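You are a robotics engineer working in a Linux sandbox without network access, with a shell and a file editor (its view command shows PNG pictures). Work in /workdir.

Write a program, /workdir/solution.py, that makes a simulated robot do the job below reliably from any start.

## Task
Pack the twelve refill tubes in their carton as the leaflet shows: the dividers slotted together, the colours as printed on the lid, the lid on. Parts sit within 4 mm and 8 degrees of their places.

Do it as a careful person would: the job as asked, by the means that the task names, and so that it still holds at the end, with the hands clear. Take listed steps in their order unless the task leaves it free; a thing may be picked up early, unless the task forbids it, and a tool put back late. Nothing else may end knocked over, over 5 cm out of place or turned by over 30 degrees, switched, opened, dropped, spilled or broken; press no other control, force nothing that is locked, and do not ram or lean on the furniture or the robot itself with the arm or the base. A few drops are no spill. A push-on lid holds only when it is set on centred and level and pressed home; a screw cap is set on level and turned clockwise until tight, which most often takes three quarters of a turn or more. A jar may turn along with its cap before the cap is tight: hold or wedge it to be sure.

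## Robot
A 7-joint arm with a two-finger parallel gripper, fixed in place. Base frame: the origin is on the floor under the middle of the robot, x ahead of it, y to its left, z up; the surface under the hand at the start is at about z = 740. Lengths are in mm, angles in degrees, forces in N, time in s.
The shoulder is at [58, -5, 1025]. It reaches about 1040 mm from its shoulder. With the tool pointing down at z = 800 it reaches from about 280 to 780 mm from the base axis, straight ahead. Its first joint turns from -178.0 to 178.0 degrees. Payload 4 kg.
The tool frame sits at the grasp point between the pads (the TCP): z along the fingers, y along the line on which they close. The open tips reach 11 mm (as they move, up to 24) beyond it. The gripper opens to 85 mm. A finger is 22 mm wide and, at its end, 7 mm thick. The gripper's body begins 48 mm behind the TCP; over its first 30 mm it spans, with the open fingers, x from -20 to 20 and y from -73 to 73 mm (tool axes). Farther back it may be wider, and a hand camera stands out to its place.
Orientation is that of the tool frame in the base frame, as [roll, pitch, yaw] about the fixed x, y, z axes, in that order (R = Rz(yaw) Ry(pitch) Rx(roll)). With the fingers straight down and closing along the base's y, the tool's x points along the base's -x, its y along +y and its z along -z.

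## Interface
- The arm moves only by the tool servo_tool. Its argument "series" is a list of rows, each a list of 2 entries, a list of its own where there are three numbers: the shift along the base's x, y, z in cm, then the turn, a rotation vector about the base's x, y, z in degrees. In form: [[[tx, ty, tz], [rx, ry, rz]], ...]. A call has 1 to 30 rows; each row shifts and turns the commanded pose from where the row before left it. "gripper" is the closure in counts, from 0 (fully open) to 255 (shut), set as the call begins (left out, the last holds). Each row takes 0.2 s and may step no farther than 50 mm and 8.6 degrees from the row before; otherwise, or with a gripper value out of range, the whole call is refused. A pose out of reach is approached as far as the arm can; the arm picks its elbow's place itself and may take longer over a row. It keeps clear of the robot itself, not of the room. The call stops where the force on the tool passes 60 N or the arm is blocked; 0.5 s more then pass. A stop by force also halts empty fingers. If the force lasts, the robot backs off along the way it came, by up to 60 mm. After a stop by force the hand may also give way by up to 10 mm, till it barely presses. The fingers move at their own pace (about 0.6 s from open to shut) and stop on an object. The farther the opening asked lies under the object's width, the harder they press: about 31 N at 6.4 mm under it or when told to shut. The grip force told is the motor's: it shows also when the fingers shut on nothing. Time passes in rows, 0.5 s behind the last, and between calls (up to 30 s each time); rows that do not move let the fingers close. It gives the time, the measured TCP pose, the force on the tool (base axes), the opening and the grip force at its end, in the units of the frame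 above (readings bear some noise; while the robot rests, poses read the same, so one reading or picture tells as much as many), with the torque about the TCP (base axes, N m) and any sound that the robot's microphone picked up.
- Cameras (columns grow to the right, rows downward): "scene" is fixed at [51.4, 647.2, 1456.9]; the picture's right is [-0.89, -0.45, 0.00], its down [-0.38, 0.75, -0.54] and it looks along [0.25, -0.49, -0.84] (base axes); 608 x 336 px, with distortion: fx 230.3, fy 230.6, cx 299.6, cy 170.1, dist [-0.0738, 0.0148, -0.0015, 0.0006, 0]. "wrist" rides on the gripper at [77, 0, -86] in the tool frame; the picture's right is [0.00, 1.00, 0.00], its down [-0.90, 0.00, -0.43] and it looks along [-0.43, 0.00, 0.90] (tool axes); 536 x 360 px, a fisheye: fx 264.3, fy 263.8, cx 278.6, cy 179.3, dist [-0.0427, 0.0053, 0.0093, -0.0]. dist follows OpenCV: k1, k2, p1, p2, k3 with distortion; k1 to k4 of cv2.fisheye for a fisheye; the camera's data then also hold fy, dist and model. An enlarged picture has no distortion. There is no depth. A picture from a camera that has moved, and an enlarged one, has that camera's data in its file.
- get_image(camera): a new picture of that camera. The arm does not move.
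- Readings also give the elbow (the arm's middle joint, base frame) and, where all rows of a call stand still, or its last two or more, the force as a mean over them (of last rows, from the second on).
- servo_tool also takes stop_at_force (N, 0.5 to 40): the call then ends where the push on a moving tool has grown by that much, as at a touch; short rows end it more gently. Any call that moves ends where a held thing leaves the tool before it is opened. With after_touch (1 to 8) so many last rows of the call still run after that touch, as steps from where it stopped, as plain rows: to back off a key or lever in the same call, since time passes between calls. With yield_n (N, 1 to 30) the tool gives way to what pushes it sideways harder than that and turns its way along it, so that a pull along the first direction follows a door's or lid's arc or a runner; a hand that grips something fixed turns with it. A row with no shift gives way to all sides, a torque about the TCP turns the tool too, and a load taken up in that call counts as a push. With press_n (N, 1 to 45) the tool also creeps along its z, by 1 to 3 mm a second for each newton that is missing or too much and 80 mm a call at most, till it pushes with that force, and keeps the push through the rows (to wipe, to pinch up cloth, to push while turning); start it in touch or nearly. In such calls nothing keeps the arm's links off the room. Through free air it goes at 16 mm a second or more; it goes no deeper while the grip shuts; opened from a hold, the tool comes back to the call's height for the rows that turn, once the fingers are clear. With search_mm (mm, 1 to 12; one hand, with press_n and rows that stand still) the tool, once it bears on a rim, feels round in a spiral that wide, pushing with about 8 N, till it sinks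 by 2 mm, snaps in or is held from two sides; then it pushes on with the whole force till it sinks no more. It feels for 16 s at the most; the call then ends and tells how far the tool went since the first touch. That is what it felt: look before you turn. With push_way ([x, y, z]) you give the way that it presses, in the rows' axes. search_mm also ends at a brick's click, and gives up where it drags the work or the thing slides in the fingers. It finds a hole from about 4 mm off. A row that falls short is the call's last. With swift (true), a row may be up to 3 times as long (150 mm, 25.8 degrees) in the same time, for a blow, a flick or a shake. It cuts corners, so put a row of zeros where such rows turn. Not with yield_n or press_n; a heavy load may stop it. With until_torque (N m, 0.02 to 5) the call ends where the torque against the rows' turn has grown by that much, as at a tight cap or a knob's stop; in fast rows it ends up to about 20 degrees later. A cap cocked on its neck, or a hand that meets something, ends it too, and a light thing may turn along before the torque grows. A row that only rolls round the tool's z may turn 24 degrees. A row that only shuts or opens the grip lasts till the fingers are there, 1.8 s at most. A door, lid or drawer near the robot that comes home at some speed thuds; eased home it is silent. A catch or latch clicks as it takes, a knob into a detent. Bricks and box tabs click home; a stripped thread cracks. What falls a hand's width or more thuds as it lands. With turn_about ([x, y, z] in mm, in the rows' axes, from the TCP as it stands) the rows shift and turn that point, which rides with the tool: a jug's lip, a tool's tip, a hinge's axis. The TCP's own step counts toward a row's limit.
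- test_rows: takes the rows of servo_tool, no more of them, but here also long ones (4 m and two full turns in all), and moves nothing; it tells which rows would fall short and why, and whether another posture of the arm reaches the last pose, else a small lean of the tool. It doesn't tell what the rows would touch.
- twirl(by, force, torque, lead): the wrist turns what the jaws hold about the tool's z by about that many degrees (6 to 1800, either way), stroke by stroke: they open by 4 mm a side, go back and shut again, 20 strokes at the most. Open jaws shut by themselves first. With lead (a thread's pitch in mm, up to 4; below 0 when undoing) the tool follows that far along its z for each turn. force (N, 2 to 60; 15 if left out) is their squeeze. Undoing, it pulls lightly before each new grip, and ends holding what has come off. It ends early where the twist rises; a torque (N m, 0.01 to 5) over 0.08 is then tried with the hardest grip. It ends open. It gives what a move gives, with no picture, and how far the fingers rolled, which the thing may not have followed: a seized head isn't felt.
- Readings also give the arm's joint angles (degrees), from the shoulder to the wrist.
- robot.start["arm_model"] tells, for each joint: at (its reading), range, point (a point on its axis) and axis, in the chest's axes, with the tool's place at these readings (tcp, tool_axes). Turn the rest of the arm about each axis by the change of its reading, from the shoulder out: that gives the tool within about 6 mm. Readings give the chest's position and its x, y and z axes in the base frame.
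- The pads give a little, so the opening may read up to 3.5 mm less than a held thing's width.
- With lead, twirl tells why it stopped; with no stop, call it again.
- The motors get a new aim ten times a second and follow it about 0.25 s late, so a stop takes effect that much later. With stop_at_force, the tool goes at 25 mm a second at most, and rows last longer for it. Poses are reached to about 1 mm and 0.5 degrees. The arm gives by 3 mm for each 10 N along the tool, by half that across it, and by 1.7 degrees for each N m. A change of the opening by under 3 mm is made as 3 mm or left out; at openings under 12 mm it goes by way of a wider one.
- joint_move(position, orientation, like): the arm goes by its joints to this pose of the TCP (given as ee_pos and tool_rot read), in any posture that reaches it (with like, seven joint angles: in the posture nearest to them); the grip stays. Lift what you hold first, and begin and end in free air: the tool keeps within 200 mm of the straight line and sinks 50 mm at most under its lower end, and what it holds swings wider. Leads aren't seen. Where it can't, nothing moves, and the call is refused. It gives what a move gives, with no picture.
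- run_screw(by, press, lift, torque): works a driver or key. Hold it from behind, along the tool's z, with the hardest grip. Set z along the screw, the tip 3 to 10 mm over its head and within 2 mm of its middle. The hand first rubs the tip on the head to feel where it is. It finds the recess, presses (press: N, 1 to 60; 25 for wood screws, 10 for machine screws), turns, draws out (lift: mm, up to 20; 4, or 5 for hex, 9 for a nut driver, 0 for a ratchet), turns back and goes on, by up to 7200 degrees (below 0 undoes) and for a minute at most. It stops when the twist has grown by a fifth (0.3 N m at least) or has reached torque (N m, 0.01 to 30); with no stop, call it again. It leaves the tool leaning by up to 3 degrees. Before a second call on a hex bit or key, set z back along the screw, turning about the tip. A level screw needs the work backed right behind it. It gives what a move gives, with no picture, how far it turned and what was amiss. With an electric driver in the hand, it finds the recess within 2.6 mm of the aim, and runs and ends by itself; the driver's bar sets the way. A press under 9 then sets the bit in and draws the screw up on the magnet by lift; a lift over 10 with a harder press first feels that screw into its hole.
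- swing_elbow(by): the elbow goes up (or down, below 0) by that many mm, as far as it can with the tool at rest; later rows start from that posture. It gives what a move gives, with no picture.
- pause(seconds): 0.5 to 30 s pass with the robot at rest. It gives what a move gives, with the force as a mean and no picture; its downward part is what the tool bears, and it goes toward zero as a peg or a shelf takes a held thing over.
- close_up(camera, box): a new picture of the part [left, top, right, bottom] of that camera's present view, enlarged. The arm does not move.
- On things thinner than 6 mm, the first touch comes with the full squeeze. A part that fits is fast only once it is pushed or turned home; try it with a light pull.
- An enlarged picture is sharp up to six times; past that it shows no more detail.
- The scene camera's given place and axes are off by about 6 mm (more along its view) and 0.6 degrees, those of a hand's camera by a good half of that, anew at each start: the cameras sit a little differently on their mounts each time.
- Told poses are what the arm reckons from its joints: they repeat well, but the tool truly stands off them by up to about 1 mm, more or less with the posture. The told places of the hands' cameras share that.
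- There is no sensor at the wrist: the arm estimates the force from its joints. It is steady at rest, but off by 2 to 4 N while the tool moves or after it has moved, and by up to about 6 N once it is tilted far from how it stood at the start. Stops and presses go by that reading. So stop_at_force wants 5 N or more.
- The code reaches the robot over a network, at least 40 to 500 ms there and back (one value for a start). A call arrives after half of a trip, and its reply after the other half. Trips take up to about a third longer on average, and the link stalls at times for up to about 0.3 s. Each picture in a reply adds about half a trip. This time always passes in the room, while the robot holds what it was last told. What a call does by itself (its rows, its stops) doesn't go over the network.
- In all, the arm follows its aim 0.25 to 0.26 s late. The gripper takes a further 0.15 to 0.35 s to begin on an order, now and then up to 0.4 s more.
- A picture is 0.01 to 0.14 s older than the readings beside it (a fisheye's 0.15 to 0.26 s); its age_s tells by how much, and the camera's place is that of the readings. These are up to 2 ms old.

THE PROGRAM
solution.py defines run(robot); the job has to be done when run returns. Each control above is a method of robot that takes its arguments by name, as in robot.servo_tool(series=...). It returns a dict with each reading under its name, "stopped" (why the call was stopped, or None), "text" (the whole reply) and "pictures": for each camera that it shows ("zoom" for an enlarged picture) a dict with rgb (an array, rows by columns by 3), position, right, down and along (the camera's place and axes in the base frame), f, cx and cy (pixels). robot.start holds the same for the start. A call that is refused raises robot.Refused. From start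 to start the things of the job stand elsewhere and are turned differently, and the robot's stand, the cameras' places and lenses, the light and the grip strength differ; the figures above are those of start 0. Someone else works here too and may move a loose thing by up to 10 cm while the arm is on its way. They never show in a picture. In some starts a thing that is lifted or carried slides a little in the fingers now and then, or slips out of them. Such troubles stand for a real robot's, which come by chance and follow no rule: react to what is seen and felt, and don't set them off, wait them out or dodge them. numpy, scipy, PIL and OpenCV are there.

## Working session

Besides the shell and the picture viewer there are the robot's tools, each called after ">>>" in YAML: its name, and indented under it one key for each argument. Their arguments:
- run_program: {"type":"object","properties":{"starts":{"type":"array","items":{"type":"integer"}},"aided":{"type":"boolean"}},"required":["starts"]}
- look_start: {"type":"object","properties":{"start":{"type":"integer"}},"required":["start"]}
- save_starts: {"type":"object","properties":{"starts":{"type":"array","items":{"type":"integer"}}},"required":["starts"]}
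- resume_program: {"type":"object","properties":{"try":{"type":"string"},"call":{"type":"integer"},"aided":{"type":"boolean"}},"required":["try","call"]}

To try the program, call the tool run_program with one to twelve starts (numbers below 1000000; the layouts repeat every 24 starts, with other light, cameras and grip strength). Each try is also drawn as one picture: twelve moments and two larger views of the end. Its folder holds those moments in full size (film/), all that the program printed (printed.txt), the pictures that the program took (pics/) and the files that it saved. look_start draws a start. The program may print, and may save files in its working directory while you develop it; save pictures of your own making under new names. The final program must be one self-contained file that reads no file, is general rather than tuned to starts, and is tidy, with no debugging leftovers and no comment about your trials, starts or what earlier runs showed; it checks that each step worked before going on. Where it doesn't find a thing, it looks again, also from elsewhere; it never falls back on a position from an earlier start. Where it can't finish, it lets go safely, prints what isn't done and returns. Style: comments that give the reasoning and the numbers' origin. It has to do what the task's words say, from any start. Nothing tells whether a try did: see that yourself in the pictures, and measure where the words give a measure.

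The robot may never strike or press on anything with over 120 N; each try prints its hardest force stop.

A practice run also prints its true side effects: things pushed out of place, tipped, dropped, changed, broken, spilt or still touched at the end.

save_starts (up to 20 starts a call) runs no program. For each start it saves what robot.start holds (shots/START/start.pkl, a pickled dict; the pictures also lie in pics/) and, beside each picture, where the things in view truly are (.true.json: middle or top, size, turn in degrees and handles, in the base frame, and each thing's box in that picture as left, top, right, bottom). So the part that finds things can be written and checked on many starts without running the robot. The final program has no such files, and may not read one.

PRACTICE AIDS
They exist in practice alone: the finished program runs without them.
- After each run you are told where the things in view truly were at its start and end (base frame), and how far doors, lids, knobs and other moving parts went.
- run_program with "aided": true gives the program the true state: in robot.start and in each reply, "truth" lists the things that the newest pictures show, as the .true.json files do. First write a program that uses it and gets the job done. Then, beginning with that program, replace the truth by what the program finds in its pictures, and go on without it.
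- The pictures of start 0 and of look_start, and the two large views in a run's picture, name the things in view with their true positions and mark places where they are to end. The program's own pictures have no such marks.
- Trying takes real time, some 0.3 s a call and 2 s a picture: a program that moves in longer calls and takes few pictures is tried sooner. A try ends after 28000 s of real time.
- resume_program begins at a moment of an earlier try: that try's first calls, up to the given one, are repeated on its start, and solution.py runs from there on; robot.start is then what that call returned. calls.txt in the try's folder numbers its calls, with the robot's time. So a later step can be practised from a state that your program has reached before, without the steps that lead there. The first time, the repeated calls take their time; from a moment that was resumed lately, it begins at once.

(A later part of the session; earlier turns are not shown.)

```bash
cd /workdir; cat src/i_parts.py
```

```text
# ---------------------------------------------------------------- grips

SLIDES = (0, 11, 22, 33)    # first guesses at how far a part has slid down the 37 mm long pads


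class Grip(Pose):
    """The tool's pose in a part's frame, with the openings at which it holds, comes near and lets go."""

    def __init__(self, pose, width, spread, release):
        super().__init__(pose.p, pose.R)
        self.width, self.spread, self.release = width, spread, release

    def at(self, pose):
        return Grip(pose, self.width, self.spread, self.release)

    def down_to(self, z):
        """Sunk till the hand's lowest corner is at this height of the part."""
        low = min(lowest(hand_boxes(opening), self) for opening in (self.width, self.spread))
        return self.at(self.shifted(UP * (z - low)))


def pinch(at, openings, lean, across=0.0, beyond=0.0):
    """A grip from above that closes along the part's y, with the fingertips `beyond` a point. The hand
    leans by `lean` about that line, and then by `across` about the part's length."""
    axes = turn((across, 0, 0)) @ hand_axes(0, lean)
    return Grip(Pose(at + axes[:, 2] * (beyond - tip_reach(openings[0])), axes), *openings)


# ---------------------------------------------------------------- the things, as the job knows them

def rectangle(half_length, half_width, z, step=4.0):
    corners = [(-half_length, -half_width, z), (half_length, -half_width, z),
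               (half_length, half_width, z), (-half_length, half_width, z)]
    return np.vstack([line(corners[i - 1], corners[i], step) for i in range(4)])


def spun(pose, angle):
    return pose.nudged([0, 0, 0, 0, 0, angle])


def stands(pose):
    return pose.tilt < 10


def levelled(pose, axis):
    """Turned the short way till one of its axes is upright."""
    own = pose.R[:, axis] * np.sign(pose.R[2, axis])
    return Pose(pose.p, turn(unit(np.cross(own, UP)) * angle_between(own, UP)) @ pose.R)


class Thing:
    """`pose` is where it was last seen and `known` whether it is taken to be there still. In its own
    frame, `shape` is points on it and `body` a box round it."""
    pose = None
    known = packed = lost = False

    def __init__(self, bench):
        self.bench = bench

    def free(self, pose):
        return FLAT

    def match(self, sights, guess, free=None):
        """Fits it in the three nearest sights; gives what `fit` gives."""
        sights = sorted((s for s in sights if s.sees(guess(self.shape[::5])).mean() > 0.1),
                        key=lambda s: np.linalg.norm(s.pose.p - guess.p))[:3] or sights[:1]
        # The first search spans 5 mm to each side, which is less than the way to any like edge.
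        span = np.clip(5 * sights[0].focal[0] / np.linalg.norm(sights[0].pose.p - guess.p), 4, 10)
        pose, agree, visible = fit(sights, self.outline, guess, free or self.free(guess), (span, 4, 2))
        LOG('  fit', self.name, guess.local(pose.p), turn_of(guess.R.T @ pose.R), agree, visible, self.plausible(agree, visible))
        return pose, agree, visible

    def confirm(self, sights, guess, free=None):
        """The pose fitted from a guess; None if the sights do not bear it out."""
        pose, agree, visible = self.match(sights, guess, free)
        return pose if self.plausible(agree, visible) else None

    def has_left(self, sight):
        """Whether a picture from close by, which may show little of it, speaks against its pose."""
        pose, agree, visible = self.match([sight], self.pose)
        if self.plausible(agree, visible):
            return np.linalg.norm(pose.p - self.pose.p) > 4
        return visible.sum() >= 15 and agree.sum() < 0.35 * visible.sum()

    def note(self, pose):
        """Takes a new pose, the same way round as before, or None for 'not there'."""
        self.known = pose is not None
        if pose:
            self.pose = spun(pose, 180) if self.pose and pose.R[:, 0] @ self.pose.R[:, 0] < 0 else pose
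            self.lost = False

    def now(self):
        return self.bench.carton.pose * self.place if self.packed else self.pose

    def corners(self, pose=None):
        return (pose or self.now())(box_corners(*self.body[0]))

    def covers(self, point):
        return self.pose is not None and bool((np.abs(self.pose.local(point)) < self.body[0, 1])[:2].all())


class Carton(Thing):
    name = "carton"
    outline = staticmethod(carton_outline)
    body = np.array([[CARTON * (-1, -1, 0), CARTON]])
    shape = np.vstack([rectangle(RIM[0] + d, RIM[1] + d, CARTON[2], 3) for d in (-1, 1.5)]
                      + [rectangle(*RIM, z, 6) for z in (58, 45, 30, 15)]
                      + [line((-130, v, FLOOR + DIVIDER_HEIGHT), (130, v, FLOOR + DIVIDER_HEIGHT)) for v in (-43, 43)])

    @staticmethod
    def plausible(agree, visible):
        """A side and an end fix it; a rim in front of a lit wall may not show."""
        sharp = agree >= np.maximum(7, 0.5 * visible)
        return agree.sum() >= max(25, 0.55 * visible.sum()) and sharp[:2].any() and sharp[2:].any()

    def search(self, sights, plan):
        guess, score = search_carton(sights, plan, self.bench.table)
        LOG('search carton', guess, score)
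        self.note(self.confirm(sights, guess) if score > 0.15 else None)


class Leaflet(Thing):
    shape = (sheet_of(LEAFLET[0] + 5, LEAFLET[1] / 2, 0, 12) + (0, LEAFLET[1] / 2, 0)) @ turn((90 - LEAFLET[2], 0, 0)).T
    body = np.array([[shape.min(0), shape.max(0)]])

    def search(self, sights, plan):
        bench = self.bench
        pose, score = search_leaflet(sights, plan, bench.table, bench.reach.polar(bench.carton.pose.p)[1])
        LOG('search leaflet', pose, score)
        self.note(pose if score > 0.5 else None)


class Rack(Thing):
    """Its frame is level with the tops of its dividers; it is found by them."""

    def __init__(self, bench, half_length, half_width):
        super().__init__(bench)
        self.body = np.array([[(-half_length, -half_width, -RACKED), (half_length, half_width, RACK_HEIGHT - RACKED)]])
        self.shape = np.vstack([sheet_of(half_length, half_width, RACK_HEIGHT - RACKED, 4),
                                rectangle(half_length, half_width, RACK_HEIGHT / 2 - RACKED)])

    def search(self, sights, plan):
        """Looks for all the dividers that are left in it at once, which tells them from any other line."""
        bench = self.bench
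        racked = [d for d in bench.dividers if d.rack is self and d.racked]
        half_length, slots = racked[0].half_length, np.array([d.slot for d in racked])
        others = [(thing.pose, thing.body[0, 1]) for thing in bench.dividers + [bench.carton, bench.lid]
                  if thing.known and not thing.packed and thing not in racked]
        yaws = np.arange(-90, 90, 200 / half_length) + (self.pose.yaw if self.pose else 0)
        guess, score = search_dividers(sights, plan, bench.table, half_length, slots - slots.mean(), yaws, others)
        LOG('search', racked[0].name, guess, score)
        for divider, slot in zip(racked, slots - slots.mean()):
            divider.note(divider.confirm(sights, guess.nudged([0, slot, 0, 0, 0, 0])) if score > 0.3 else None)


class Part(Thing):
    """A thing to be packed. `places` are where its kind goes, in the carton's frame, and `play` how far off
    it can be while in one. The fingers may be made to let go `drop` short of it, and a touch that comes
    earlier than `leeway` means that it has missed. `lying` is its orientation when it has fallen."""
    place = None
    look_from = 10.0

    def turns(self, pose):
        """The turns about its own z that leave it the same."""
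        return (0, 180)

    def settled(self, grip):
        """The grip as it is once the fingers have closed."""
        return grip

    def approach(self, pose, grip):
        """The way from which the hand comes for the last 30 mm."""
        return UP

    def is_ready(self):
        return stands(self.pose)

    def off(self, place):
        return np.abs((self.bench.carton.pose * place).local(self.pose.p))

    def sits(self, place):
        return self.known and self.pose.tilt < 3 and (self.off(place) < self.play).all()

    def top(self):
        """Where fingertips may rest on it to slide it along: over its middle."""
        low, high = self.body[0]
        return self.pose((low + high) / 2) + UP * np.min((high - low) / 2 / np.maximum(np.abs(self.pose.R[2]), 1e-6))

    def in_hand(self, sight, believed):
        """Where it is in the fingers, if a picture tells that better than the way it was taken."""
        return None

    def best_match(self, sight, guesses, free):
        return max((self.match([sight], guess, free) for guess in guesses), key=lambda match: match[1].sum())

    def search_fallen(self, sights, look_round):
        """Looks for it in the carton's free places, then in any pose, with all else left out of the pictures,
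        and once more from close by."""
        bench = self.bench
        for place in self.places:
            if not self.known and not bench.packed_at(place):
                self.note(self.confirm(sights, bench.carton.pose * place))
        if self.known:
            return
        alike = [thing.corners() for thing in self.lookalikes() if thing is not self and (thing.known or thing.packed)]
        for close in (False, True):
            guess, score = hunt([sight.without(alike) for sight in sights], self.probes(), self.lying,
                                (bench.table, bench.table + CARTON[2] + 15))
            LOG('hunt', self.name, guess, guess.tilt, score)
            if score < 0.3:
                return
            if not close:
                sights = look_round(guess.p)
        pose = self.confirm(sights, guess, FREE)
        self.note(pose and self.at_rest(sights, pose))


class Divider(Part):
    """`slot` is its offset across its rack."""
    FACES, EDGES = (DIVIDER_THICKNESS, 17.0, 12.0), (DIVIDER_HEIGHT, 49.0, 46.0)
    SHORT_PLACES = [Pose.flat(u, 0, FLOOR + DIVIDER_HEIGHT, 90) for u in PITCH * np.arange(-2, 3)]
    play = (20, 3, 3)           # the walls fix it lengthwise, and hide its ends
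    drop, leeway = 22.0, 30.0   # on a groove's mouth it would stop 40 short
    lying = turn((90, 0, 0))

    def __init__(self, bench, rack, half_length, slot):
        super().__init__(bench)
        self.rack, self.half_length, self.slot = rack, half_length, slot
        self.body = np.array([[(-half_length, -1.5, -DIVIDER_HEIGHT), (half_length, 1.5, 0)]])
        self.shape = np.vstack([rectangle(half_length, 1.5, z) for z in np.linspace(0, -DIVIDER_HEIGHT, 6)])
        if half_length == SHORT:
            self.name, self.places = "short divider", self.SHORT_PLACES
            self.notches, self.holds = line((0, 0, -3), (0, 0, 3 - NOTCH), 2), (0, -20, 20)
        else:
            self.name, self.places, self.look_from = "long divider", [Pose(UP * (FLOOR + DIVIDER_HEIGHT))], 60.0
            self.notches = np.vstack([line((u, 0, 3 - DIVIDER_HEIGHT), (u, 0, -3 - NOTCH), 2) for u in PITCH * np.arange(-2, 3)])
            self.holds = PITCH * np.array([-0.5, 0.5, -1.5, 1.5])

    def outline(self, sight, pose):
        """In the carton the walls hide the ends."""
        if not stands(pose):
            return face_outline(self.half_length, pose)
        return divider_outline(self.half_length)[:2 if self.bench.carton.covers(pose.p) else 4]

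    @staticmethod
    def plausible(agree, visible):
        return agree[:2].sum() >= max(12, 0.6 * visible[:2].sum()) and (agree[2:].sum() >= 3 or visible[2:].sum() < 5)

    @property
    def racked(self):
        """Unless it has been taken out, or was seen elsewhere."""
        if self.packed or self.lost or self is self.bench.held:
            return False
        return not self.pose or stands(self.pose) and abs(self.pose.p[2] - self.bench.table - RACKED) < 3

    def note(self, pose):
        super().note(pose)
        if pose and self.racked:
            if self.rack.pose and self.pose.R[:, 0] @ self.rack.pose.R[:, 0] < 0:
                self.pose = spun(self.pose, 180)
            self.rack.note(self.pose.nudged([0, -self.slot, 0, 0, 0, 0]))

    def in_slot(self):
        return self.rack.pose.nudged([0, self.slot, 0, 0, 0, 0])

    def is_ready(self):
        return self.racked or stands(self.pose) and self.bench.carton.covers(self.pose.p)

    def search(self, sights, plan):
        if self.racked:
            self.rack.search(sights, plan)
        else:
            self.note(self.confirm(sights, self.in_slot()))

    def lookalikes(self):
        return self.bench.dividers + [self.bench.lid, self.bench.leaflet]

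    def probes(self):
        x, z = self.half_length, DIVIDER_HEIGHT / 2
        inside, outside = (rectangle(x + d, z + d, 0, x / 5)[:, [0, 2, 1]] - UP * z for d in (-3, 3))
        return [("face", inside, 1.0), ("face", outside, -0.8)]

    def at_rest(self, sights, pose):
        """Flat if it nearly is, and turned so that the notches are where they show."""
        if abs(pose.R[2, 1]) > np.cos(np.radians(4)):
            pose = levelled(pose, 1)
        return min(pose, pose.nudged([0, 0, -DIVIDER_HEIGHT, 0, 180, 0]), key=lambda way: sum(
            sample(s.fields["light"], s.project(way(self.notches))).sum() for s in sights if s.sees(pose(self.shape)).all()))

    def grips(self, pose):
        """By the faces, as deep as the rack allows, for it may slide; the long one over a cell, between two
        notches. One that leans is taken where it overhangs; one that lies, by its long edges, beside the notches."""
        if stands(pose):
            for x, lean, across in product(self.holds, range(-40, 41, 8), range(-9, 10, 3)):
                grip = pinch((x, 0, 0), self.FACES, lean, across).down_to(RACK_HEIGHT - RACKED + 0.5)
                yield 0.2 * abs(lean) + 4 * abs(across) + 0.15 * abs(x), grip
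            return
        ends = (13 - self.half_length, self.half_length - 13)
        for x, depth, lean, across in product((0,) + ends, (22, 14), (0, -25, 25), (0, -10, 10, -20, 20)):
            grip = pinch((x, 0, -depth), (DIVIDER_THICKNESS, 17.0 + abs(across) / 2, 12.0), lean, across)
            yield 0.2 * abs(lean) + 0.3 * abs(across) + 22 - depth, grip
        face = Pose((0, 0, -DIVIDER_HEIGHT / 2), turn((-90, 0, 0)))
        for x, yaw, across in product([x for x in (*self.holds, *ends) if x], (0, 180), (0, -15, 15)):
            grip = pinch((x, 0, 0), self.EDGES, 0, across, 1.5 + 20 * np.tan(np.radians(abs(across))))
            yield 0.5 * abs(across) + 4 * abs(x) / self.half_length, grip.at(spun(face, yaw) * grip)

    def settled(self, grip):
        """Held by the faces, it lines up with the pads, however they stood."""
        if grip.width > DIVIDER_THICKNESS:
            return grip
        closing, normal = grip.R[:, 1] * np.sign(grip.R[1, 1]), np.array([0.0, 1.0, 0.0])
        axes = turn(unit(np.cross(closing, normal)) * angle_between(closing, normal)) @ grip.R
        tips = grip(UP * tip_reach(grip.width)) * (1, 0, 1)
        return grip.at(Pose(tips - axes[:, 2] * tip_reach(grip.width), axes))

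    def approach(self, pose, grip):
        return pose.R[:, 2] if grip.width == DIVIDER_THICKNESS else -pose.R @ grip.R[:, 2]

    def rests(self):
        """Its slot; and, on the way there from lying flat, leaning at 45 degrees on a rack and past its corner."""
        slope, props = 45.0, []
        for rack, side, end in product(self.bench.racks, (0, 90, 180, 270), (-1, 1)):
            along, out = np.abs(rack.body[0, 1] @ turn((0, 0, side)))[:2]
            if rack.known and along > self.half_length / 2:
                x = end * max(along + 36 - self.half_length, 0)
                edge = spun(rack.pose, side).nudged([x, out, RACK_HEIGHT - RACKED, 90 - slope, 0, 0])
                props.append(edge.nudged([0, 1.5, DIVIDER_HEIGHT - RACK_HEIGHT / np.sin(np.radians(slope)), 0, 0, 0]))
        return [self.in_slot()], props


class Tube(Part):
    play = (9, 9, 3)
    drop, leeway = 34.0, 36.0   # on the dividers it would stop 40 short
    lying = turn((0, 90, 0))
    body = np.array([[(-TUBE_RADIUS, -TUBE_RADIUS, -TUBE_HEIGHT / 2), (TUBE_RADIUS, TUBE_RADIUS, TUBE_HEIGHT / 2)]])
    shape = np.vstack([ring(TUBE_RADIUS, 32) + UP * z for z in (30, 18, 6, -6, -18, -30)] + [ring(8, 8) + UP * 30])
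    places = [Pose((dot[0], np.sign(dot[1]) * ROW, FLOOR + TUBE_HEIGHT / 2)) for dot in lid_dots()]

    def __init__(self, bench, colour):
        super().__init__(bench)
        self.colour, self.name = colour, colour + " tube"

    def free(self, pose):
        return UPRIGHT if stands(pose) else FLAT

    def outline(self, sight, pose):
        """In a cell only the cap shows."""
        carton = self.bench.carton
        in_cell = stands(pose) and carton.covers(pose.p) and pose.p[2] < carton.pose.p[2] + TUBE_HEIGHT
        return tube_outline(self.colour, sight, pose)[:1 if in_cell else 3]

    @staticmethod
    def plausible(agree, visible):
        """Glare may hide the cap's edge, and another tube the foot."""
        if agree[1:].sum() >= max(20, 0.85 * visible[1:].sum()):
            return True
        return agree.sum() >= max(8, 0.5 * visible.sum()) and agree[0] >= 0.25 * visible[0]

    def search(self, sights, plan):
        """Brings all loose tubes of this colour up to date, as far as the sights show the plan's square."""
        bench = self.bench
        tubes = [tube for tube in bench.loose(self.colour) if tube is not bench.held]
        # The lid's dots and a lying tube can look like a standing one.
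        blinds = [bench.carton, bench.lid]
        lying = [tube.pose.p for tube in tubes if tube.known and not stands(tube.pose)]
        found = [self.confirm(sights, guess) for guess in search_tubes(sights, plan, bench.table, self.colour)
                 if not any(thing.known and thing.covers(guess.p) for thing in blinds)
                 and all(np.linalg.norm(guess.p - p) > 45 for p in lying)]
        found, unseen = [pose for pose in found if pose], []
        for tube in tubes:
            same = [pose for pose in found if tube.known and np.linalg.norm(pose.p - tube.pose.p) < 20]
            found = [pose for pose in found if pose not in same]
            if same:
                tube.note(same[0])
                continue
            if tube.known and plan.covers(tube.pose.p) and any(s.sees(tube.pose(tube.shape)).all() for s in sights):
                seen = tube.confirm(sights, tube.pose)
                tube.note(seen)
                if seen:
                    continue
            unseen.append(tube)
        # A tube more than expected is one that was lost, or else one that came here from out of sight.
        for pose in found:
            if unseen:
                tube = min(unseen, key=lambda t: t.known * 1000 + (np.linalg.norm(t.pose.p - pose.p) if t.pose else 500))
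                if not tube.known or np.linalg.norm(tube.pose.p - pose.p) < 130:
                    tube.note(pose)
                    unseen.remove(tube)

    def in_hand(self, sight, believed):
        """Only after a clear slide, and only if both cap and foot show: one alone leaves its distance open."""
        pose, agree, _ = self.best_match(sight, [believed.shifted(-UP * slide) for slide in SLIDES], SHIFT)
        return pose if agree[0] >= 4 and agree[1:2].sum() >= 8 and np.linalg.norm(pose.p - believed.p) > 7 else None

    def note(self, pose):
        """How a standing one is turned does not matter."""
        super().note(Pose(pose.p) if pose and stands(pose) else pose)

    def lookalikes(self):
        return [tube for tube in self.bench.tubes if tube.colour == self.colour] + [self.bench.lid, self.bench.leaflet]

    def probes(self):
        """The pale base tells its foot from its cap."""
        coloured = np.vstack([ring(12, 6) + UP * z for z in (-19, -4, 11, 26)])
        return [(self.colour, coloured, 1.0), ("base", ring(9, 6) - UP * 27, 0.3)]

    def at_rest(self, sights, pose):
        """With its y level, so that the fingers close level too."""
        y = unit(np.cross(UP, pose.R[:, 2]) + 1e-6)
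        return Pose(pose.p, np.column_stack([np.cross(y, pose.R[:, 2]), y, pose.R[:, 2]]))

    def turns(self, pose):
        return range(0, 360, 10) if stands(pose) else (0, 180)

    def grips(self, pose):
        """Deep, for it may slide by 23 mm; by the cap alone where there is no room for that. A lying one is
        taken with the hand leaning toward its cap, so that it can be stood up with a lean the other way."""
        width = 2 * TUBE_RADIUS
        if stands(pose):
            for depth, lean in product((28, 18, 11, 6), range(0, 51, 10)):
                grip = pinch(UP * (TUBE_HEIGHT / 2 - depth), (width, 48.0 if depth > 11 else 37.0, 36.5), lean)
                yield 0.3 * lean + 28 - depth, grip
        else:
            for z, lean, spread in product((0, 12), range(-100, 101, 10), (48.0, 38.0)):
                yield 0.2 * abs(abs(lean) - 45) + 0.2 * z + 0.5 * (48 - spread), pinch(UP * z, (width, spread, 40.0), lean, 0, 6)

    def rests(self):
        """Standing on a free spot; and, on the way there, lying with the cap toward the robot."""
        spots = self.bench.free_spots(self)
        return ([Pose(spot + UP * TUBE_HEIGHT / 2) for spot in spots],
                [Pose(spot + UP * TUBE_RADIUS, turn((0, 0, self.bench.reach.polar(spot)[1] + by)) @ self.lying)
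                 for spot, by in product(spots, (180, 135, -135))])


class Lid(Part):
    name = "lid"
    play = (4, 4, 2.5)
    drop, leeway, look_from = 0.0, 4.0, 25.0
    lying = np.eye(3)
    outline = staticmethod(lid_outline)
    body = np.array([[(-LID[0], -LID[1], -LID[2]), (LID[0], LID[1], 0)]])
    shape = np.vstack([sheet_of(*LID[:2], 0, 8), rectangle(*LID[:2], -14), sheet_of(*BAR[:2], BAR[2], 4)])
    places = [Pose(UP * (CARTON[2] + 2.5))]
    colours = home = None

    @staticmethod
    def plausible(agree, visible):
        """Shifted by one dot it would match as well, but for the dots at one end."""
        shown = np.flatnonzero(visible >= 8)
        return agree.sum() >= max(30, 0.6 * visible.sum()) and (agree[shown] < 0.25 * visible[shown]).sum() < 2

    def search(self, sights, plan):
        guess, score = search_lid(sights, plan, self.bench.table + LID[2], np.arange(0, 180, 4))
        LOG('search lid', guess, score)
        self.note(self.confirm(sights, guess) if score > 0.4 else None)
        if self.known:
            self.home, self.colours = self.pose, self.colours or read_lid(sights, self.pose)
            self.known = self.colours is not None

    def is_ready(self):
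        return True

    def top(self):
        """Beside the handle, on the robot's side."""
        return min(self.pose([(0, -42, 0), (0, 42, 0), (-90, 0, 0), (90, 0, 0)]), key=lambda p: self.bench.reach.polar(p)[0])

    def in_hand(self, sight, believed):
        """It may have slid, and its bar may have turned square with pads that leaned."""
        closing = believed.R.T @ sight.tool.R[:, 1]
        bar = Pose(UP * (BAR[2] - 5))
        square = believed * bar.nudged([0, 0, 0, np.degrees(np.arctan(closing[2] / closing[1])), 0, 0]) * bar.inverse()
        guesses = [pose.shifted(-UP * slide) for pose in (believed, square) for slide in SLIDES[:3]]
        pose, agree, visible = self.best_match(sight, guesses, FREE)
        return pose if self.plausible(agree, visible) else None

    def lookalikes(self):
        return [tube for tube in self.bench.loose() if tube.known] + [self.bench.leaflet]

    def probes(self):
        return [("dot", np.vstack([dot + ring(8, 3) for dot in lid_dots()]), 1.0),
                ("white", np.vstack([dot + ring(21, 8)[1::4] for dot in lid_dots()]), 0.5)]

    def at_rest(self, sights, pose):
        return pose if pose.R[2, 2] > 0 else pose.nudged([0, 0, 0, 180, 0, 0])

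    def turns(self, pose):
        """Either way round only if the print reads the same both ways."""
        return (0, 180) if self.colours == self.colours[::-1] else (0,)

    def grips(self, pose):
        """Across the handle's bar, with the tips 2 mm over the lid."""
        for x, yaw, lean, across in product((0, -20, 20), {0, 180} - set(self.turns(pose)[1:]), range(-40, 41, 10), range(-35, 36, 7)):
            grip = pinch((x, 0, 0), (2 * BAR[1], 34.0, 30.0), lean, across).down_to(2.0)
            # Leaning across, the pads are to be centred on the bar, not their tips.
            off = grip.p[1] + grip.R[1, 2] * (BAR[2] - 5 - grip.p[2]) / grip.R[2, 2]
            yield 0.2 * abs(lean) + 0.6 * abs(across) + 0.2 * abs(x), grip.at(Pose.flat(0, 0, 0, yaw) * grip.shifted((0, -off, 0)))

    def rests(self):
        return [self.home], []
```

```bash
cd /workdir; cat src/d_view.py src/e_sight.py src/f_fit.py
```

```text
# ---------------------------------------------------------------- pictures

class View:
    """One picture with its lens and its place. `mount` corrects the told place of the camera."""

    def __init__(self, picture, tool=None, opening=None):
        self.rgb = np.asarray(picture["rgb"])
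        self.height, self.width = self.rgb.shape[:2]
        self.focal = np.array([picture["f"], picture.get("fy", picture["f"])])
        self.centre = np.array([picture["cx"], picture["cy"]])
        self.fisheye = picture.get("model") == "fisheye"
        self.dist = np.append(picture.get("dist", []), np.zeros(5))
        axes = np.column_stack([picture["right"], picture["down"], picture["along"]])
        # The hand camera's place is reckoned from the TCP, so that what is seen and what is moved to agree.
        self.told = Pose(picture["position"] if tool is None else tool(CAMERA), Rotation.from_matrix(axes).as_matrix())
        self.pose = self.told
        self.tool, self.opening = tool, opening

    def remount(self, mount):
        self.pose = self.told.nudged(mount)
        return self

    def _fish(self, t):
        k = self.dist
        return 1 + t ** 2 * (k[0] + t ** 2 * (k[1] + t ** 2 * (k[2] + t ** 2 * k[3])))

    def _bend(self, a, b):
        k = self.dist
        r2 = np.minimum(a * a + b * b, 4.0)
        g = 1 + r2 * (k[0] + r2 * (k[1] + r2 * k[4]))
        return (a * g + 2 * k[2] * a * b + k[3] * (r2 + 2 * a * a),
                b * g + 2 * k[3] * a * b + k[2] * (r2 + 2 * b * b))

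    def project(self, points, pose=None):
        x, y, z = np.moveaxis((pose or self.pose).local(points), -1, 0)
        if self.fisheye:
            r = np.maximum(np.hypot(x, y), 1e-9)
            t = np.minimum(np.arctan2(r, z), 1.5)
            scale = t * self._fish(t) / r
            a, b = x * scale, y * scale
        else:
            z = np.maximum(z, 1.0)
            a, b = self._bend(x / z, y / z)
        return np.stack([a, b], -1) * self.focal + self.centre

    def rays(self, pixels):
        a, b = np.moveaxis((np.asarray(pixels, float) - self.centre) / self.focal, -1, 0)
        if self.fisheye:
            t = seen = np.maximum(np.hypot(a, b), 1e-9)
            for _ in range(6):
                t = seen / self._fish(t)
            d = [a / seen * np.sin(t), b / seen * np.sin(t), np.cos(t)]
        else:
            x, y = a, b
            for _ in range(8):
                bent = self._bend(x, y)
                x, y = x + a - bent[0], y + b - bent[1]
            d = [x, y, np.ones_like(x)]
        return unit(np.stack(d, -1)) @ self.pose.R.T

    def on_level(self, pixels, z):
        """Where the rays of these pixels meet the level plane at height z."""
        d = self.rays(pixels)
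        return self.pose.p + d * ((z - self.pose.p[2]) / np.minimum(d[..., 2], -0.02))[..., None]



def ramp(x, low, high):
    return np.clip((x - low) / (high - low), 0, 1).astype(np.float32)


def sample(field, pixels):
    pixels = np.asarray(pixels, np.float32)
    if not pixels.size:
        return np.zeros(pixels.shape[:-1])
    flat = pixels.reshape(-1, pixels.shape[-2], 2)
    return cv2.remap(field, flat, None, cv2.INTER_LINEAR).reshape(pixels.shape[:-1])


class Sight(View):
    """A picture sorted into soft masks of the things' colours, with the green mat as the grey card."""

    def __init__(self, picture, tool=None, opening=None, mat=None):
        super().__init__(picture, tool, opening)
        hue, saturation, value = np.moveaxis(cv2.cvtColor(self.rgb, cv2.COLOR_RGB2HSV), -1, 0)
        green = (hue > 38) & (hue < 100) & (saturation > 28) & (saturation < 160) & (value > 55)
        self.mat = np.median(self.rgb[green], 0) if green.sum() > 2000 else MAT if mat is None else mat
        r, g, b = np.moveaxis((self.rgb * (MAT / self.mat)).astype(np.float32), -1, 0)
        total = r + g + b + 12
        warm, sunny = (r - g) / total, (g - b) / total
        self.fields = {
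            "light": r,
            "red": ramp(warm - 1.2 * np.maximum(sunny - 0.03, 0), 0.06, 0.22),
            "blue": ramp(-sunny, 0.04, 0.16),
            "yellow": ramp(sunny - np.maximum(warm - 0.08, 0), 0.12, 0.22),
            "card": ramp(warm, 0.0, 0.04) * ramp(warm, 0.22, 0.17) * ramp(sunny, 0.02, 0.05) * ramp(sunny, 0.19, 0.15),
            "mat": ramp(warm, -0.02, -0.05) * ramp(sunny, -0.03, 0.0) * ramp(sunny, 0.15, 0.1),
            "white": ramp(np.minimum(np.minimum(r, g), b), 140, 170) * ramp(np.abs(warm) + np.abs(sunny), 0.08, 0.05)}
        # A blurred colour reaches far into a dark ground; weighted by its brightness, it ends at the true edge.
        self.fields.update({"lit " + name: self.fields[name] * np.maximum(r, b) / 100 for name in COLOURS})
        self.fields["dot"] = np.maximum.reduce([self.fields[name] for name in COLOURS])
        self.fields["face"] = self.fields["card"] * ramp(r, 120, 160)
        self.fields["base"] = ramp(np.minimum(np.minimum(r, g), b), 90, 130) * (1 - self.fields["mat"] - self.fields["dot"]).clip(0)
        self.clear = np.ones((self.height, self.width), np.float32)
        if tool is not None:
            # The fisheye's picture is a disc, black from 1.07 focal lengths out.
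            rows, columns = np.indices(self.clear.shape)
            self.clear[np.hypot(columns - self.centre[0], rows - self.centre[1]) > 1.07 * self.focal[0]] = 0
            for low, high in hand_boxes(opening)[:9]:
                self.hide(tool(box_corners(low - 1.5, high + 1.5)))

    def hide(self, points):
        """Leaves out the part of the picture that a convex thing covers; its edges bend in a fisheye."""
        share = np.linspace(0, 1, 7)[:, None, None, None]
        pixels = self.project(points[:, None] * share + points * (1 - share)).reshape(-1, 2)
        cv2.fillConvexPoly(self.clear, cv2.convexHull(pixels.round().astype(np.int32)), 0)

    def without(self, solids):
        """A copy in which these convex things are left out."""
        sight = copy(self)
        sight.clear = self.clear.copy()
        for corners in solids:
            sight.hide(corners)
        return sight

    def sees(self, points):
        return sample(self.clear, self.project(np.atleast_2d(points))) > 0.99


# ---------------------------------------------------------------- coarse search and fine fit

class Plan:
    """A square of the table seen from straight above, pieced together from sights."""

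    def __init__(self, centre, half, step=2.0):
        self.step = step
        ticks = np.arange(-half, half + step, step)
        self.xy = np.stack(np.meshgrid(ticks, ticks), -1) + np.asarray(centre)[:2]

    def pixels(self, sight, z):
        return sight.project(np.dstack([self.xy, np.full(self.xy.shape[:2], z)]))

    def layer(self, sights, z, read, unseen=0.0):
        """The mean over the sights of read(sight, pixels) on the level z; near sights count more."""
        total, weight = np.full(self.xy.shape[:2], 1e-3 * unseen), 1e-3
        for sight in sights:
            pixels = self.pixels(sight, z)
            share = sample(sight.clear, pixels) / (1 + ((self.xy - sight.pose.p[:2]) ** 2).sum(-1) / 250 ** 2) ** 2
            total, weight = total + share * read(sight, pixels), weight + share
        return (total / weight).astype(np.float32)

    def colour(self, sights, z, name, unseen=0.0):
        return self.layer(sights, z, lambda sight, pixels: sample(sight.fields[name], pixels), unseen)

    def cut_edges(self, sights, z):
        """Card's cut edges face the light: brown lines under 10 mm wide, brighter than both sides."""
        def read(sight, pixels):
            line = cv2.morphologyEx(sample(sight.fields["light"], pixels), cv2.MORPH_TOPHAT, np.ones((5, 5)))
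            return ramp(line, 4, 30) * sample(sight.fields["card"], pixels)
        return cv2.GaussianBlur(cv2.dilate(self.layer(sights, z, read), np.ones((3, 3))), (0, 0), 1.0)

    def covers(self, point, margin=25):
        return bool((self.xy[0, 0] + margin < point[:2]).all() and (point[:2] < self.xy[-1, -1] - margin).all())

    def within(self, pose, half_length, half_width):
        local = (self.xy - pose.p[:2]) @ pose.R[:2, :2]
        return (np.abs(local) < (half_length, half_width)).all(-1)

    def mean_under(self, layer, points, yaw):
        """For every place, the layer's mean under the points when they are put there, turned by yaw."""
        cells = np.round(points[:, :2] @ turn((0, 0, yaw))[:2, :2].T / self.step).astype(int)
        half = np.abs(cells).max()
        kernel = np.zeros((2 * half + 1, 2 * half + 1), np.float32)
        np.add.at(kernel, (cells[:, 1] + half, cells[:, 0] + half), 1 / len(points))
        return cv2.filter2D(layer, -1, kernel, borderType=cv2.BORDER_CONSTANT)

    def best(self, score, yaws, z):
        """The flat pose with the highest score(yaw), and that score."""
        found = []
        for yaw in yaws:
            scores = score(yaw)
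            at = np.unravel_index(scores.argmax(), scores.shape)
            found.append((Pose.flat(*self.xy[at], z, yaw), float(scores[at])))
        return max(found, key=lambda f: f[1])


class Edges:
    """Points on a thing's edges, in its own frame: `along` the edge, `out` across it, and the half
    width of a bright line there (0 for a step that falls outward)."""

    def __init__(self, field, points, along, out, half=0.0):
        self.field, self.points = field, np.asarray(points, float)
        self.along, self.out = (np.broadcast_to(np.asarray(v, float), self.points.shape) for v in (along, out))
        self.half = half

    def trace(self, sight, pose, span):
        """Looks `span` pixels to both sides of each visible point. Gives the points that show an edge,
        its pixels and normals, and how many points are visible."""
        at = sight.project(pose(self.points))
        seen = sample(sight.clear, at) > 0.99
        if not seen.any():
            return np.zeros((0, 3)), np.zeros((0, 2)), np.zeros((0, 2)), 0
        points, at = self.points[seen], at[seen]
        tangent = unit(sight.project(pose(points + self.along[seen])) - at)
        normal = tangent[:, ::-1] * (1, -1)
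        scale = ((sight.project(pose(points + self.out[seen])) - at) * normal).sum(1)
        normal *= np.where(scale < 0, -1, 1)[:, None]
        width = self.half * np.abs(scale)[:, None]
        steps = np.arange(-span, span + 0.01, 0.2)

        def read(name, offset):
            middle = at[:, None] + normal[:, None] * (steps + offset)[..., None]
            return sum(sample(sight.fields[name], middle + k * tangent[:, None]) for k in (-0.7, 0.0, 0.7)) / 3

        response = read(self.field, width - 0.7) - read(self.field, width + 0.7)
        if self.half:
            # Against white paper the line's outer side is a step up instead.
            response = np.maximum(response, -response * read("white", width + 2))
            rise = read(self.field, 0.7 - width) - read(self.field, -0.7 - width)
            response = (response + rise - 0.5 * np.abs(response - rise)) / 2
        response = ndimage.gaussian_filter1d(response, 1.5, axis=1)
        peak = np.clip(response.argmax(1), 1, len(steps) - 2)
        before, top, after = (response[np.arange(len(peak)), peak + k] for k in (-1, 0, 1))
        ok = (top > (6 if self.field == "light" else 0.15)) & (top >= np.maximum(before, after))
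        marks = at + normal * (steps[peak] + 0.1 * (after - before) / np.maximum(2 * top - before - after, 1e-6))[:, None]
        ok[ok] = sample(sight.clear, marks[ok]) > 0.99
        return points[ok], marks[ok], normal[ok], len(points)


FLAT, UPRIGHT, SHIFT, FREE = [0, 1, 5], [0, 1], [0, 1, 2], [0, 1, 2, 3, 4, 5]


def six_of(values, free):
    six = np.zeros(6)
    six[free] = values
    return six


def misses(sight, pose, traced, camera=None):
    points, marks, normals, _ = traced
    return ((sight.project(pose(points), camera) - marks) * normals).sum(1)


def softened(errors, scale):
    """Residuals whose squares sum to the Cauchy loss, so that a stray mark counts for little."""
    return scale * np.sign(errors) * np.sqrt(np.log1p((errors / scale) ** 2))


def fit(sights, outline, pose, free=FLAT, spans=(6, 3, 2)):
    """Moves the pose till the edges that outline(sight, pose) lists lie on those in the pictures.
    Gives the pose and, for each kind of edge, how many points agree and how many are visible."""
    for span in spans:
        traces = [[(sight, edges.trace(sight, pose, span)) for edges in outline(sight, pose)] for sight in sights]

        def residuals(values):
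            moved = pose.moved(six_of(values, free))
            errors = np.concatenate([misses(sight, moved, traced) for row in traces for sight, traced in row])
            # The pull toward the guess keeps it from drifting along edges that do not fix it.
            return np.append(softened(errors, span / 4), values / 4)
        values = least_squares(residuals, np.zeros(len(free))).x
        pose = pose.moved(six_of(values, free))
    agree = np.array([[(np.abs(misses(sight, pose, traced)) < 1).sum() for sight, traced in row] for row in traces])
    visible = np.array([[traced[3] for _, traced in row] for row in traces])
    return pose, agree.sum(0), visible.sum(0)


def hunt(sights, probes, flat, heights):
    """The pose of a thing that may lie anyhow, and a score up to 1. Each probe is (field, points, weight):
    the thing's points that should show that field, or not, if the weight is below 0. Trial poses, the
    orientation `flat` turned and tipped at random, are strewn on the first field and bred."""
    random = np.random.default_rng(0)

    def score(places, axes):
        total = np.zeros(len(places))
        for (field, points, weight), sight in product(probes, sights):
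            pixels = sight.project(places[:, None] + points @ axes.transpose(0, 2, 1))
            total += weight * ((2 * sample(sight.fields[field], pixels) - 1) * sample(sight.clear, pixels)).mean(1)
        return total / len(sights) / sum(abs(weight) for _, _, weight in probes)

    def jolted(axes, by):
        return Rotation.from_rotvec(np.radians(by)).as_matrix() @ axes

    seeds = []
    for sight in sights:
        pixels = np.argwhere(sight.fields[probes[0][0]] * sight.clear > 0.6)[:, ::-1]
        if len(pixels):
            seeds.append(sight.on_level(random.choice(pixels, 6000), random.uniform(*heights, 6000)))
    if not seeds:
        return Pose(), 0.0
    places = np.vstack(seeds)
    count, middle = len(places), probes[0][1].mean(0)
    axes = jolted(flat, random.uniform(0, 360, (count, 1)) * UP)
    axes = jolted(axes, random.normal(0, 25, (count, 3)) * random.integers(0, 2, (count, 1)))
    places -= axes @ middle
    # Each of the best climbs on its own, so that a good start is not crowded out by a lucky one.
    best = np.argsort(-score(places, axes))[:120]
    places, axes = places[best], axes[best]
    for size in np.geomspace(6, 0.4, 28):
        jolts = random.normal(0, size, (len(places), 24, 6)) * (np.arange(24) > 0)[:, None]
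        tried_axes = jolted(np.repeat(axes, 24, 0), 1.5 * jolts[..., 3:].reshape(-1, 3))
        tried = ((places + axes @ middle)[:, None] + jolts[..., :3]).reshape(-1, 3) - tried_axes @ middle
        scores = score(tried, tried_axes).reshape(-1, 24)
        keep = np.argsort(-scores.max(1))[:max(8, int(0.9 * len(places)))]
        best = 24 * keep + scores.argmax(1)[keep]
        places, axes = tried[best], tried_axes[best]
    return Pose(places[0], axes[0]), float(scores.max())
```

```bash
cd /workdir; cat src/g_things.py; cat dev/rec.py; cat dev/resume.py; cat dev/show2.py; cat dev/final.py
```

```text
# ---------------------------------------------------------------- the things
# The carton's frame is on the table under its middle; a divider's and a lid's in the middle of the top;
# a tube's in its centre. x runs along the length, z is up.

def line(start, end, step=4.0):
    start, end = np.array(start, float), np.array(end, float)
    return np.linspace(start, end, int(np.linalg.norm(end - start) / step) + 1)


def sheet_of(half_length, half_width, z=0.0, step=6.0):
    return np.vstack([line((-half_length, v, z), (half_length, v, z), step)
                      for v in np.linspace(-half_width, half_width, int(2 * half_width / step) + 1)])


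def carton_outline(sight=None, pose=None):
    (u, v), z = RIM, CARTON[2]
    return ([Edges("light", line((5 - u, s * v, z), (u - 5, s * v, z), 6), (1, 0, 0), (0, s, 0), 1.1) for s in (-1, 1)]
            + [Edges("light", line((s * u, 4 - v, z), (s * u, v - 4, z)), (0, 1, 0), (s, 0, 0), 1.1) for s in (-1, 1)])


def search_carton(sights, plan, table):
    z = table + CARTON[2]
    edges = plan.cut_edges(sights, z)
    filled = 1 - np.maximum(plan.colour(sights, z, "mat", 0.3), plan.colour(sights, z, "white"))
    near_mat = cv2.dilate(plan.colour(sights, table, "mat", 0.3), np.ones((15, 15)))
    walls = [e.points for e in carton_outline()]
    sides, ends, inside = np.vstack(walls[:2]), np.vstack(walls[2:]), sheet_of(*RIM - 6)
    around = np.vstack(walls) * (1.2, 1.5, 0)
    return plan.best(lambda yaw: (plan.mean_under(edges, sides, yaw) + plan.mean_under(edges, ends, yaw)) / 2
                     * plan.mean_under(filled, inside, yaw) ** 3 * plan.mean_under(near_mat, around, yaw),
                     np.arange(0, 180, 2.5), table)


def calibrate(sights, carton):
    """The wrist camera's true seat on its mount, and the carton's pose and so the table's height, from
    the rim in all sights: views from opposite sides tell a camera's error from the carton's place."""
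    mount = np.zeros(6)
    for span in (8, 5, 3, 2):
        traces = [(sight, edges.trace(sight.remount(mount), carton, span))
                  for sight in sights for edges in carton_outline()]

        def residuals(x):
            moved = carton.nudged(six_of(x[6:], [0, 1, 2, 5]))
            return np.concatenate([misses(sight, moved, traced, sight.told.nudged(x[:6])) for sight, traced in traces]
                                  + [x[:3] / 20, x[3:6] / 2, x[6:] / 50])
        x = least_squares(residuals, np.append(mount, np.zeros(4)), loss="cauchy", f_scale=span / 5).x
        mount, carton = x[:6], carton.nudged(six_of(x[6:], [0, 1, 2, 5]))
    return mount, carton


def divider_outline(half_length):
    """Of a standing one: the top edge as a bright line, in two halves, and its two ends."""
    return ([Edges("light", line((s * 8, 0, 0), (s * (half_length - 3), 0, 0), 3), (1, 0, 0), (0, 1, 0), 1.5)
             for s in (-1, 1)]
            + [Edges("light", line((s * half_length, -0.4, 0), (s * half_length, 0.4, 0), 0.2), (0, 1, 0), (s, 0, 0))
               for s in (-1, 1)])


def face_outline(half_length, pose):
    """Of a fallen one: the border of its upper face."""
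    x, y, z = half_length, np.sign(pose.R[2, 1]) * DIVIDER_THICKNESS / 2, -DIVIDER_HEIGHT
    return ([Edges("light", line((4 - x, y, at), (x - 4, y, at)), (1, 0, 0), (0, 0, s)) for at, s in ((0, 1), (z, -1))]
            + [Edges("light", line((s * x, y, -4), (s * x, y, z + 6), 3), UP, (s, 0, 0)) for s in (-1, 1)])


def search_dividers(sights, plan, table, half_length, offsets, yaws, others):
    """A rack with dividers at these offsets across it, away from the other things' (pose, half sizes)."""
    z = table + RACKED
    edges = plan.cut_edges(sights, z)
    dark = plan.layer(sights, table + 15, lambda sight, pixels: ramp(sample(sight.fields["light"], pixels), 75, 55))
    mat = plan.colour(sights, z, "mat", 0.5)
    for pose, half in others:
        edges[plan.within(pose, half[0] + 8, half[1] + 8)] = 0
    tops = np.vstack([line((-half_length, v, 0), (half_length, v, 0), 2) for v in offsets])
    beyond = np.vstack([line((s * (half_length + 5), v, 0), (s * (half_length + 25), v, 0), 2)
                        for v in offsets for s in (-1, 1)])
    rack = np.vstack([sheet_of(half_length / 2, 14) + (0, v, 0) for v in offsets])
    return plan.best(lambda yaw: (plan.mean_under(edges, tops, yaw) - 0.3 * plan.mean_under(edges, beyond, yaw))
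                     * ramp(plan.mean_under(dark, rack, yaw), -0.1, 0.2)
                     * ramp(plan.mean_under(mat, beyond, yaw), -0.2, 0.4), yaws, z)


def ring(radius, count):
    angles = np.linspace(0, 2 * np.pi, count, endpoint=False)
    return radius * np.column_stack([np.cos(angles), np.sin(angles), np.zeros(count)])


def lid_dots():
    return np.array([((i - 2.5) * PITCH, side * DOT_ROW, 0) for side in (1, -1) for i in range(6)])


def lid_outline(sight, pose):
    """The printed dots, against the white squares they sit on, but for what the handle hides or is seen too flat."""
    eye, out, edges = pose.local(sight.pose.p), ring(1, 12), []
    for dot in lid_dots():
        rays = unit(eye - dot - DOT_RADIUS * out)
        passed = dot + DOT_RADIUS * out + rays / np.maximum(rays[:, 2:], 0.01) * np.linspace(0, BAR[2], 8)[:, None, None]
        shown = out[(rays[:, 2] > 0.35) & ~(np.abs(passed[..., :2]) < BAR[:2] + 3).all(-1).any(0)]
        edges.append(Edges("dot", dot + DOT_RADIUS * shown, np.cross(UP, shown), shown))
    return edges


def search_lid(sights, plan, z, yaws):
    dotted, white = plan.colour(sights, z, "dot"), plan.colour(sights, z, "white")
    dots = np.vstack([dot + ring(7, 6) for dot in lid_dots()])
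    corners = np.vstack([dot + ring(22, 8)[1::2] for dot in lid_dots()])
    return plan.best(lambda yaw: plan.mean_under(dotted, dots, yaw) * ramp(plan.mean_under(white, corners, yaw), 0, 0.6),
                     yaws, z)


def read_lid(sights, lid):
    """The colour of each dot, in the order of lid_dots; None unless there are four of each."""
    colours = []
    for dot in lid_dots():
        spots = lid(dot + ring(7, 8))
        colours.append(max(COLOURS, key=lambda name: sum(
            (sample(s.fields[name], s.project(spots)) * s.sees(spots)).sum() for s in sights)))
    return colours if all(colours.count(name) == 4 for name in COLOURS) else None


def tube_outline(colour, sight, pose):
    """The coloured silhouette: the outer arcs of the cap's top and the label's foot, and the two sides."""
    eye, out, top = pose.local(sight.pose.p), ring(1, 36), TUBE_HEIGHT / 2
    edges = []
    for radius, z, end in ((TUBE_RADIUS, top - 0.5, 1), (BODY_RADIUS, LABEL - top, -1)):
        arc = out[(out @ eye > radius) != (end * (eye[2] - z) > 0)]
        edges.append(Edges("lit " + colour, radius * arc + UP * z, np.cross(UP, arc), arc))
    away = np.hypot(*eye[:2])
    side = np.degrees(np.arccos(min(TUBE_RADIUS / away, 1)))
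    levels = [(TUBE_RADIUS, z) for z in (26, 22, 18)] + [(BODY_RADIUS, z) for z in (2, -4, -10, -16)]
    spots = [(r * heading(bearing(eye) + s * side), z) for s in (-1, 1) for r, z in levels if away > 40]
    points = np.array([p + UP * z for p, z in spots]).reshape(-1, 3)
    return edges + [Edges("lit " + colour, points, UP, unit(points * (1, 1, 0)))]


def search_tubes(sights, plan, table, colour):
    """Places where a standing tube's colour fills its section at every height, best first."""
    disc = np.vstack([ring(r, 12) for r in (5, 9, 13)])
    levels = [plan.mean_under(plan.colour(sights, table + z, colour), disc, 0) for z in (12, 35, TUBE_HEIGHT)]
    score = np.minimum.reduce(levels) + 0.2 * levels[-1]
    peaks = np.argwhere((score == ndimage.maximum_filter(score, int(28 / plan.step))) & (score > 0.7))
    return [Pose((*plan.xy[i, j], table + TUBE_HEIGHT / 2)) for i, j in sorted(peaks, key=lambda at: -score[tuple(at)])]


def search_leaflet(sights, plan, table, facing):
    """The foot of the white sheet: x along it, y away from the robot."""
    white = plan.colour(sights, table, "white")
    half = LEAFLET[0]
    paper, before = sheet_of(half, 6) + (0, 12, 0), sheet_of(half, 6) - (0, 12, 0)
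    beside = np.vstack([sheet_of(12, 6) + (s * (half + 20), 6, 0) for s in (-1, 1)])
    return plan.best(lambda yaw: plan.mean_under(white, paper, yaw) - plan.mean_under(white, before, yaw)
                     - 0.5 * plan.mean_under(white, beside, yaw), facing - 90 + np.arange(-70, 70, 2.0), table)

# ======== development only
import pickle as _pk, time as _tm
_f = open('log.txt', 'w')
def LOG(*a):
    with np.printoptions(precision=2, suppress=True, linewidth=200):
        _f.write(' '.join(('%.2f' % x if isinstance(x, float) and abs(x) < 1 else '%.1f' % x if isinstance(x, float) else 'P[%s|%s]' % (np.round(x.p, 1), np.round(turn_of(x.R), 1)) if isinstance(x, Pose) else str(x)) for x in a) + '\n'); _f.flush()
_P = []
_init = Packer.__init__
def _new(s, robot): _init(s, robot); _P.append(s)
Packer.__init__ = _new
def _things(b): return b.parts + [b.carton, b.leaflet, *b.racks]
def _pp(p): return p and (p.p.tolist(), p.R.tolist())
def _state():
    if not _P: return None
    k = _P[0]; b = k.bench
    return dict(things=[(_pp(t.pose), bool(t.known), bool(t.packed), bool(t.lost), t.places.index(t.place) if getattr(t, 'place', None) else None) for t in _things(b)],
                colours=b.lid.colours, home=_pp(b.lid.home), table=float(b.table), bare=b.bare.tolist(), mount=k.mount.tolist(), mat=k.mat is not None and k.mat.tolist(),
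                held=b.held and b.parts.index(b.held), grip=b.grip and (_pp(b.grip), b.grip.width, b.grip.spread, b.grip.release))
def _restore(k, S):
    b = k.bench; P = lambda p: p and Pose(*p)
    for t, (pose, t.known, t.packed, t.lost, place) in zip(_things(b), S['things']):
        t.pose = P(pose)
        if place is not None: t.place = t.places[place]
    b.lid.colours, b.lid.home, b.table, b.bare = S['colours'], P(S['home']), S['table'], np.array(S['bare'])
    k.mount, k.mat = np.array(S['mount']), np.array(S['mat'])
    if S['held'] is not None: b.held, b.grip = b.parts[S['held']], Grip(P(S['grip'][0]), *S['grip'][1:])
    LOG('mount', k.mount, b.carton.pose)
class Rec:
    def __init__(s, robot):
        s._r = robot; s.start = robot.start; s.Refused = robot.Refused; s.n = 0; s.last = robot.start
        s.f = open('calls.pkl', 'wb'); _pk.dump((0, 'start', {}, dict(robot.start)), s.f); s.f.flush()
    def __getattr__(s, name):
        def call(**kw):
            s.n += 1
            r = getattr(s._r, name)(**kw)
            _pk.dump((s.n, name, kw, dict(r, state=_state())), s.f); s.f.flush()
            if 'ee_pos' in r:
                extra = [l for l in r['text'].split('\n') if not l.startswith(('time_s', 'ee_pos', 'tool_rot', 'contact_f', 'ft_t', 'gripper_', 'joint', 'elbow', 'chest', 'mean force'))]
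                LOG('  #%d' % s.n, name[:5], len(kw.get('series', [])), ' '.join('%s=%s' % (k[:4], v) for k, v in kw.items() if k != 'series'), 't%.0f' % r['time_s'], *r['ee_pos'], '|', *[int(x) for x in r['tool_rot']], 'F', *[int(x) for x in r['contact_force']], 'w', r['gripper_width'], 'g%d' % r['gripper_force'], 'q', *[int(q) for q in r['joint angles']], ' | '.join(e[:110] for e in extra))
            else:
                LOG('  #%d' % s.n, name, kw.get('camera', ''))
            return r
        return call
_run = run
def run(robot):
    import builtins, traceback
    def _p(*a): LOG('PRINT', *a); builtins.print(*a)
    globals()['print'] = _p
    t = _tm.time()
    try: _run(Rec(robot))
    except Exception: LOG(traceback.format_exc()); raise
    finally: LOG('real', _tm.time() - t, 'cpu', _tm.process_time())
# resume.py RUN CALL [hook.py]: builds a solution.py that goes on from that call with the program's state of then
from load import *
import sys,os
run,n=sys.argv[1],int(sys.argv[2]); C=calls(run); os.system('sh /workdir/dev/build.sh')
S=[r for m,_,_,r in C if m==n][0]['state']; st=C[0][3]
if 'arm_model' not in st: st=calls(open(f'/workdir/runs/{run}/solution.py').read().split('#ORIGIN ')[1].split()[0])[0][3]; 
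last=[r for m,_,_,r in C if m<=n and 'ee_pos' in r][-1]
keep={k:st[k] for k in ('arm_model','chest position','chest axes')}
keep.update({k:last[k] for k in ('ee_pos','tool_rot','gripper_width','joint angles','elbow','contact_force')})
hook=open(sys.argv[3]).read() if len(sys.argv)>3 else ''
open('/workdir/solution.py','a').write(f'''
#ORIGIN {run}
_S={S!r}
_rec=Rec.__init__
def _r(s,robot): _rec(s,robot); s.start=dict({keep!r},**robot.start)
Rec.__init__=_r
def HOOK(k): pass
{hook}
def _survey(k): _restore(k,_S); HOOK(k)
Packer.survey=_survey
''')
from show import *
# show2.py RUN:n,n RUN:n ...
ims=[]
for a in sys.argv[1:]:
    r,ns=a.split(':'); D=S_(r)
    ims+=[lab(D[int(n)]) for n in ns.split(',')]
sheet(ims,cols=3 if len(ims)!=4 else 2)
from env import *
import re
for run in sys.argv[1:]:
    best={}
    C=calls(run); carton=None; T=[]
    for n,_,_,r in C:
        t=r.get('truth') or []
        k=[x for x in t if 'refill tube' in x['name'] and abs(x['centre'][2]-773)<1.5]
        if len(k)>=len(T) and any(x['name']=='tube carton' for x in t): T=k; carton=[x for x in t if x['name']=='tube carton'][0]
    if not carton: print(run,'no truth'); continue
    P=Pose.flat(*carton['centre'],carton['yaw']); o=[]
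    L=np.array([P.local(x['centre'])[:2] for x in T]).reshape(-1,2)
    for x,l in zip(T,L):
        u=(np.round(l[0]/44-.5)+.5)*44; v=np.sign(l[1])*22.25
        o.append((v,u,x['name'][0],*(l-(u,v))))
    o.sort()
    print(run,len(o),' '.join(f"{c}({a:.0f},{b:.0f})" for v,u,c,a,b in o),'max %.1f'%max([np.hypot(a,b) for *_,a,b in o] or [0]))
```

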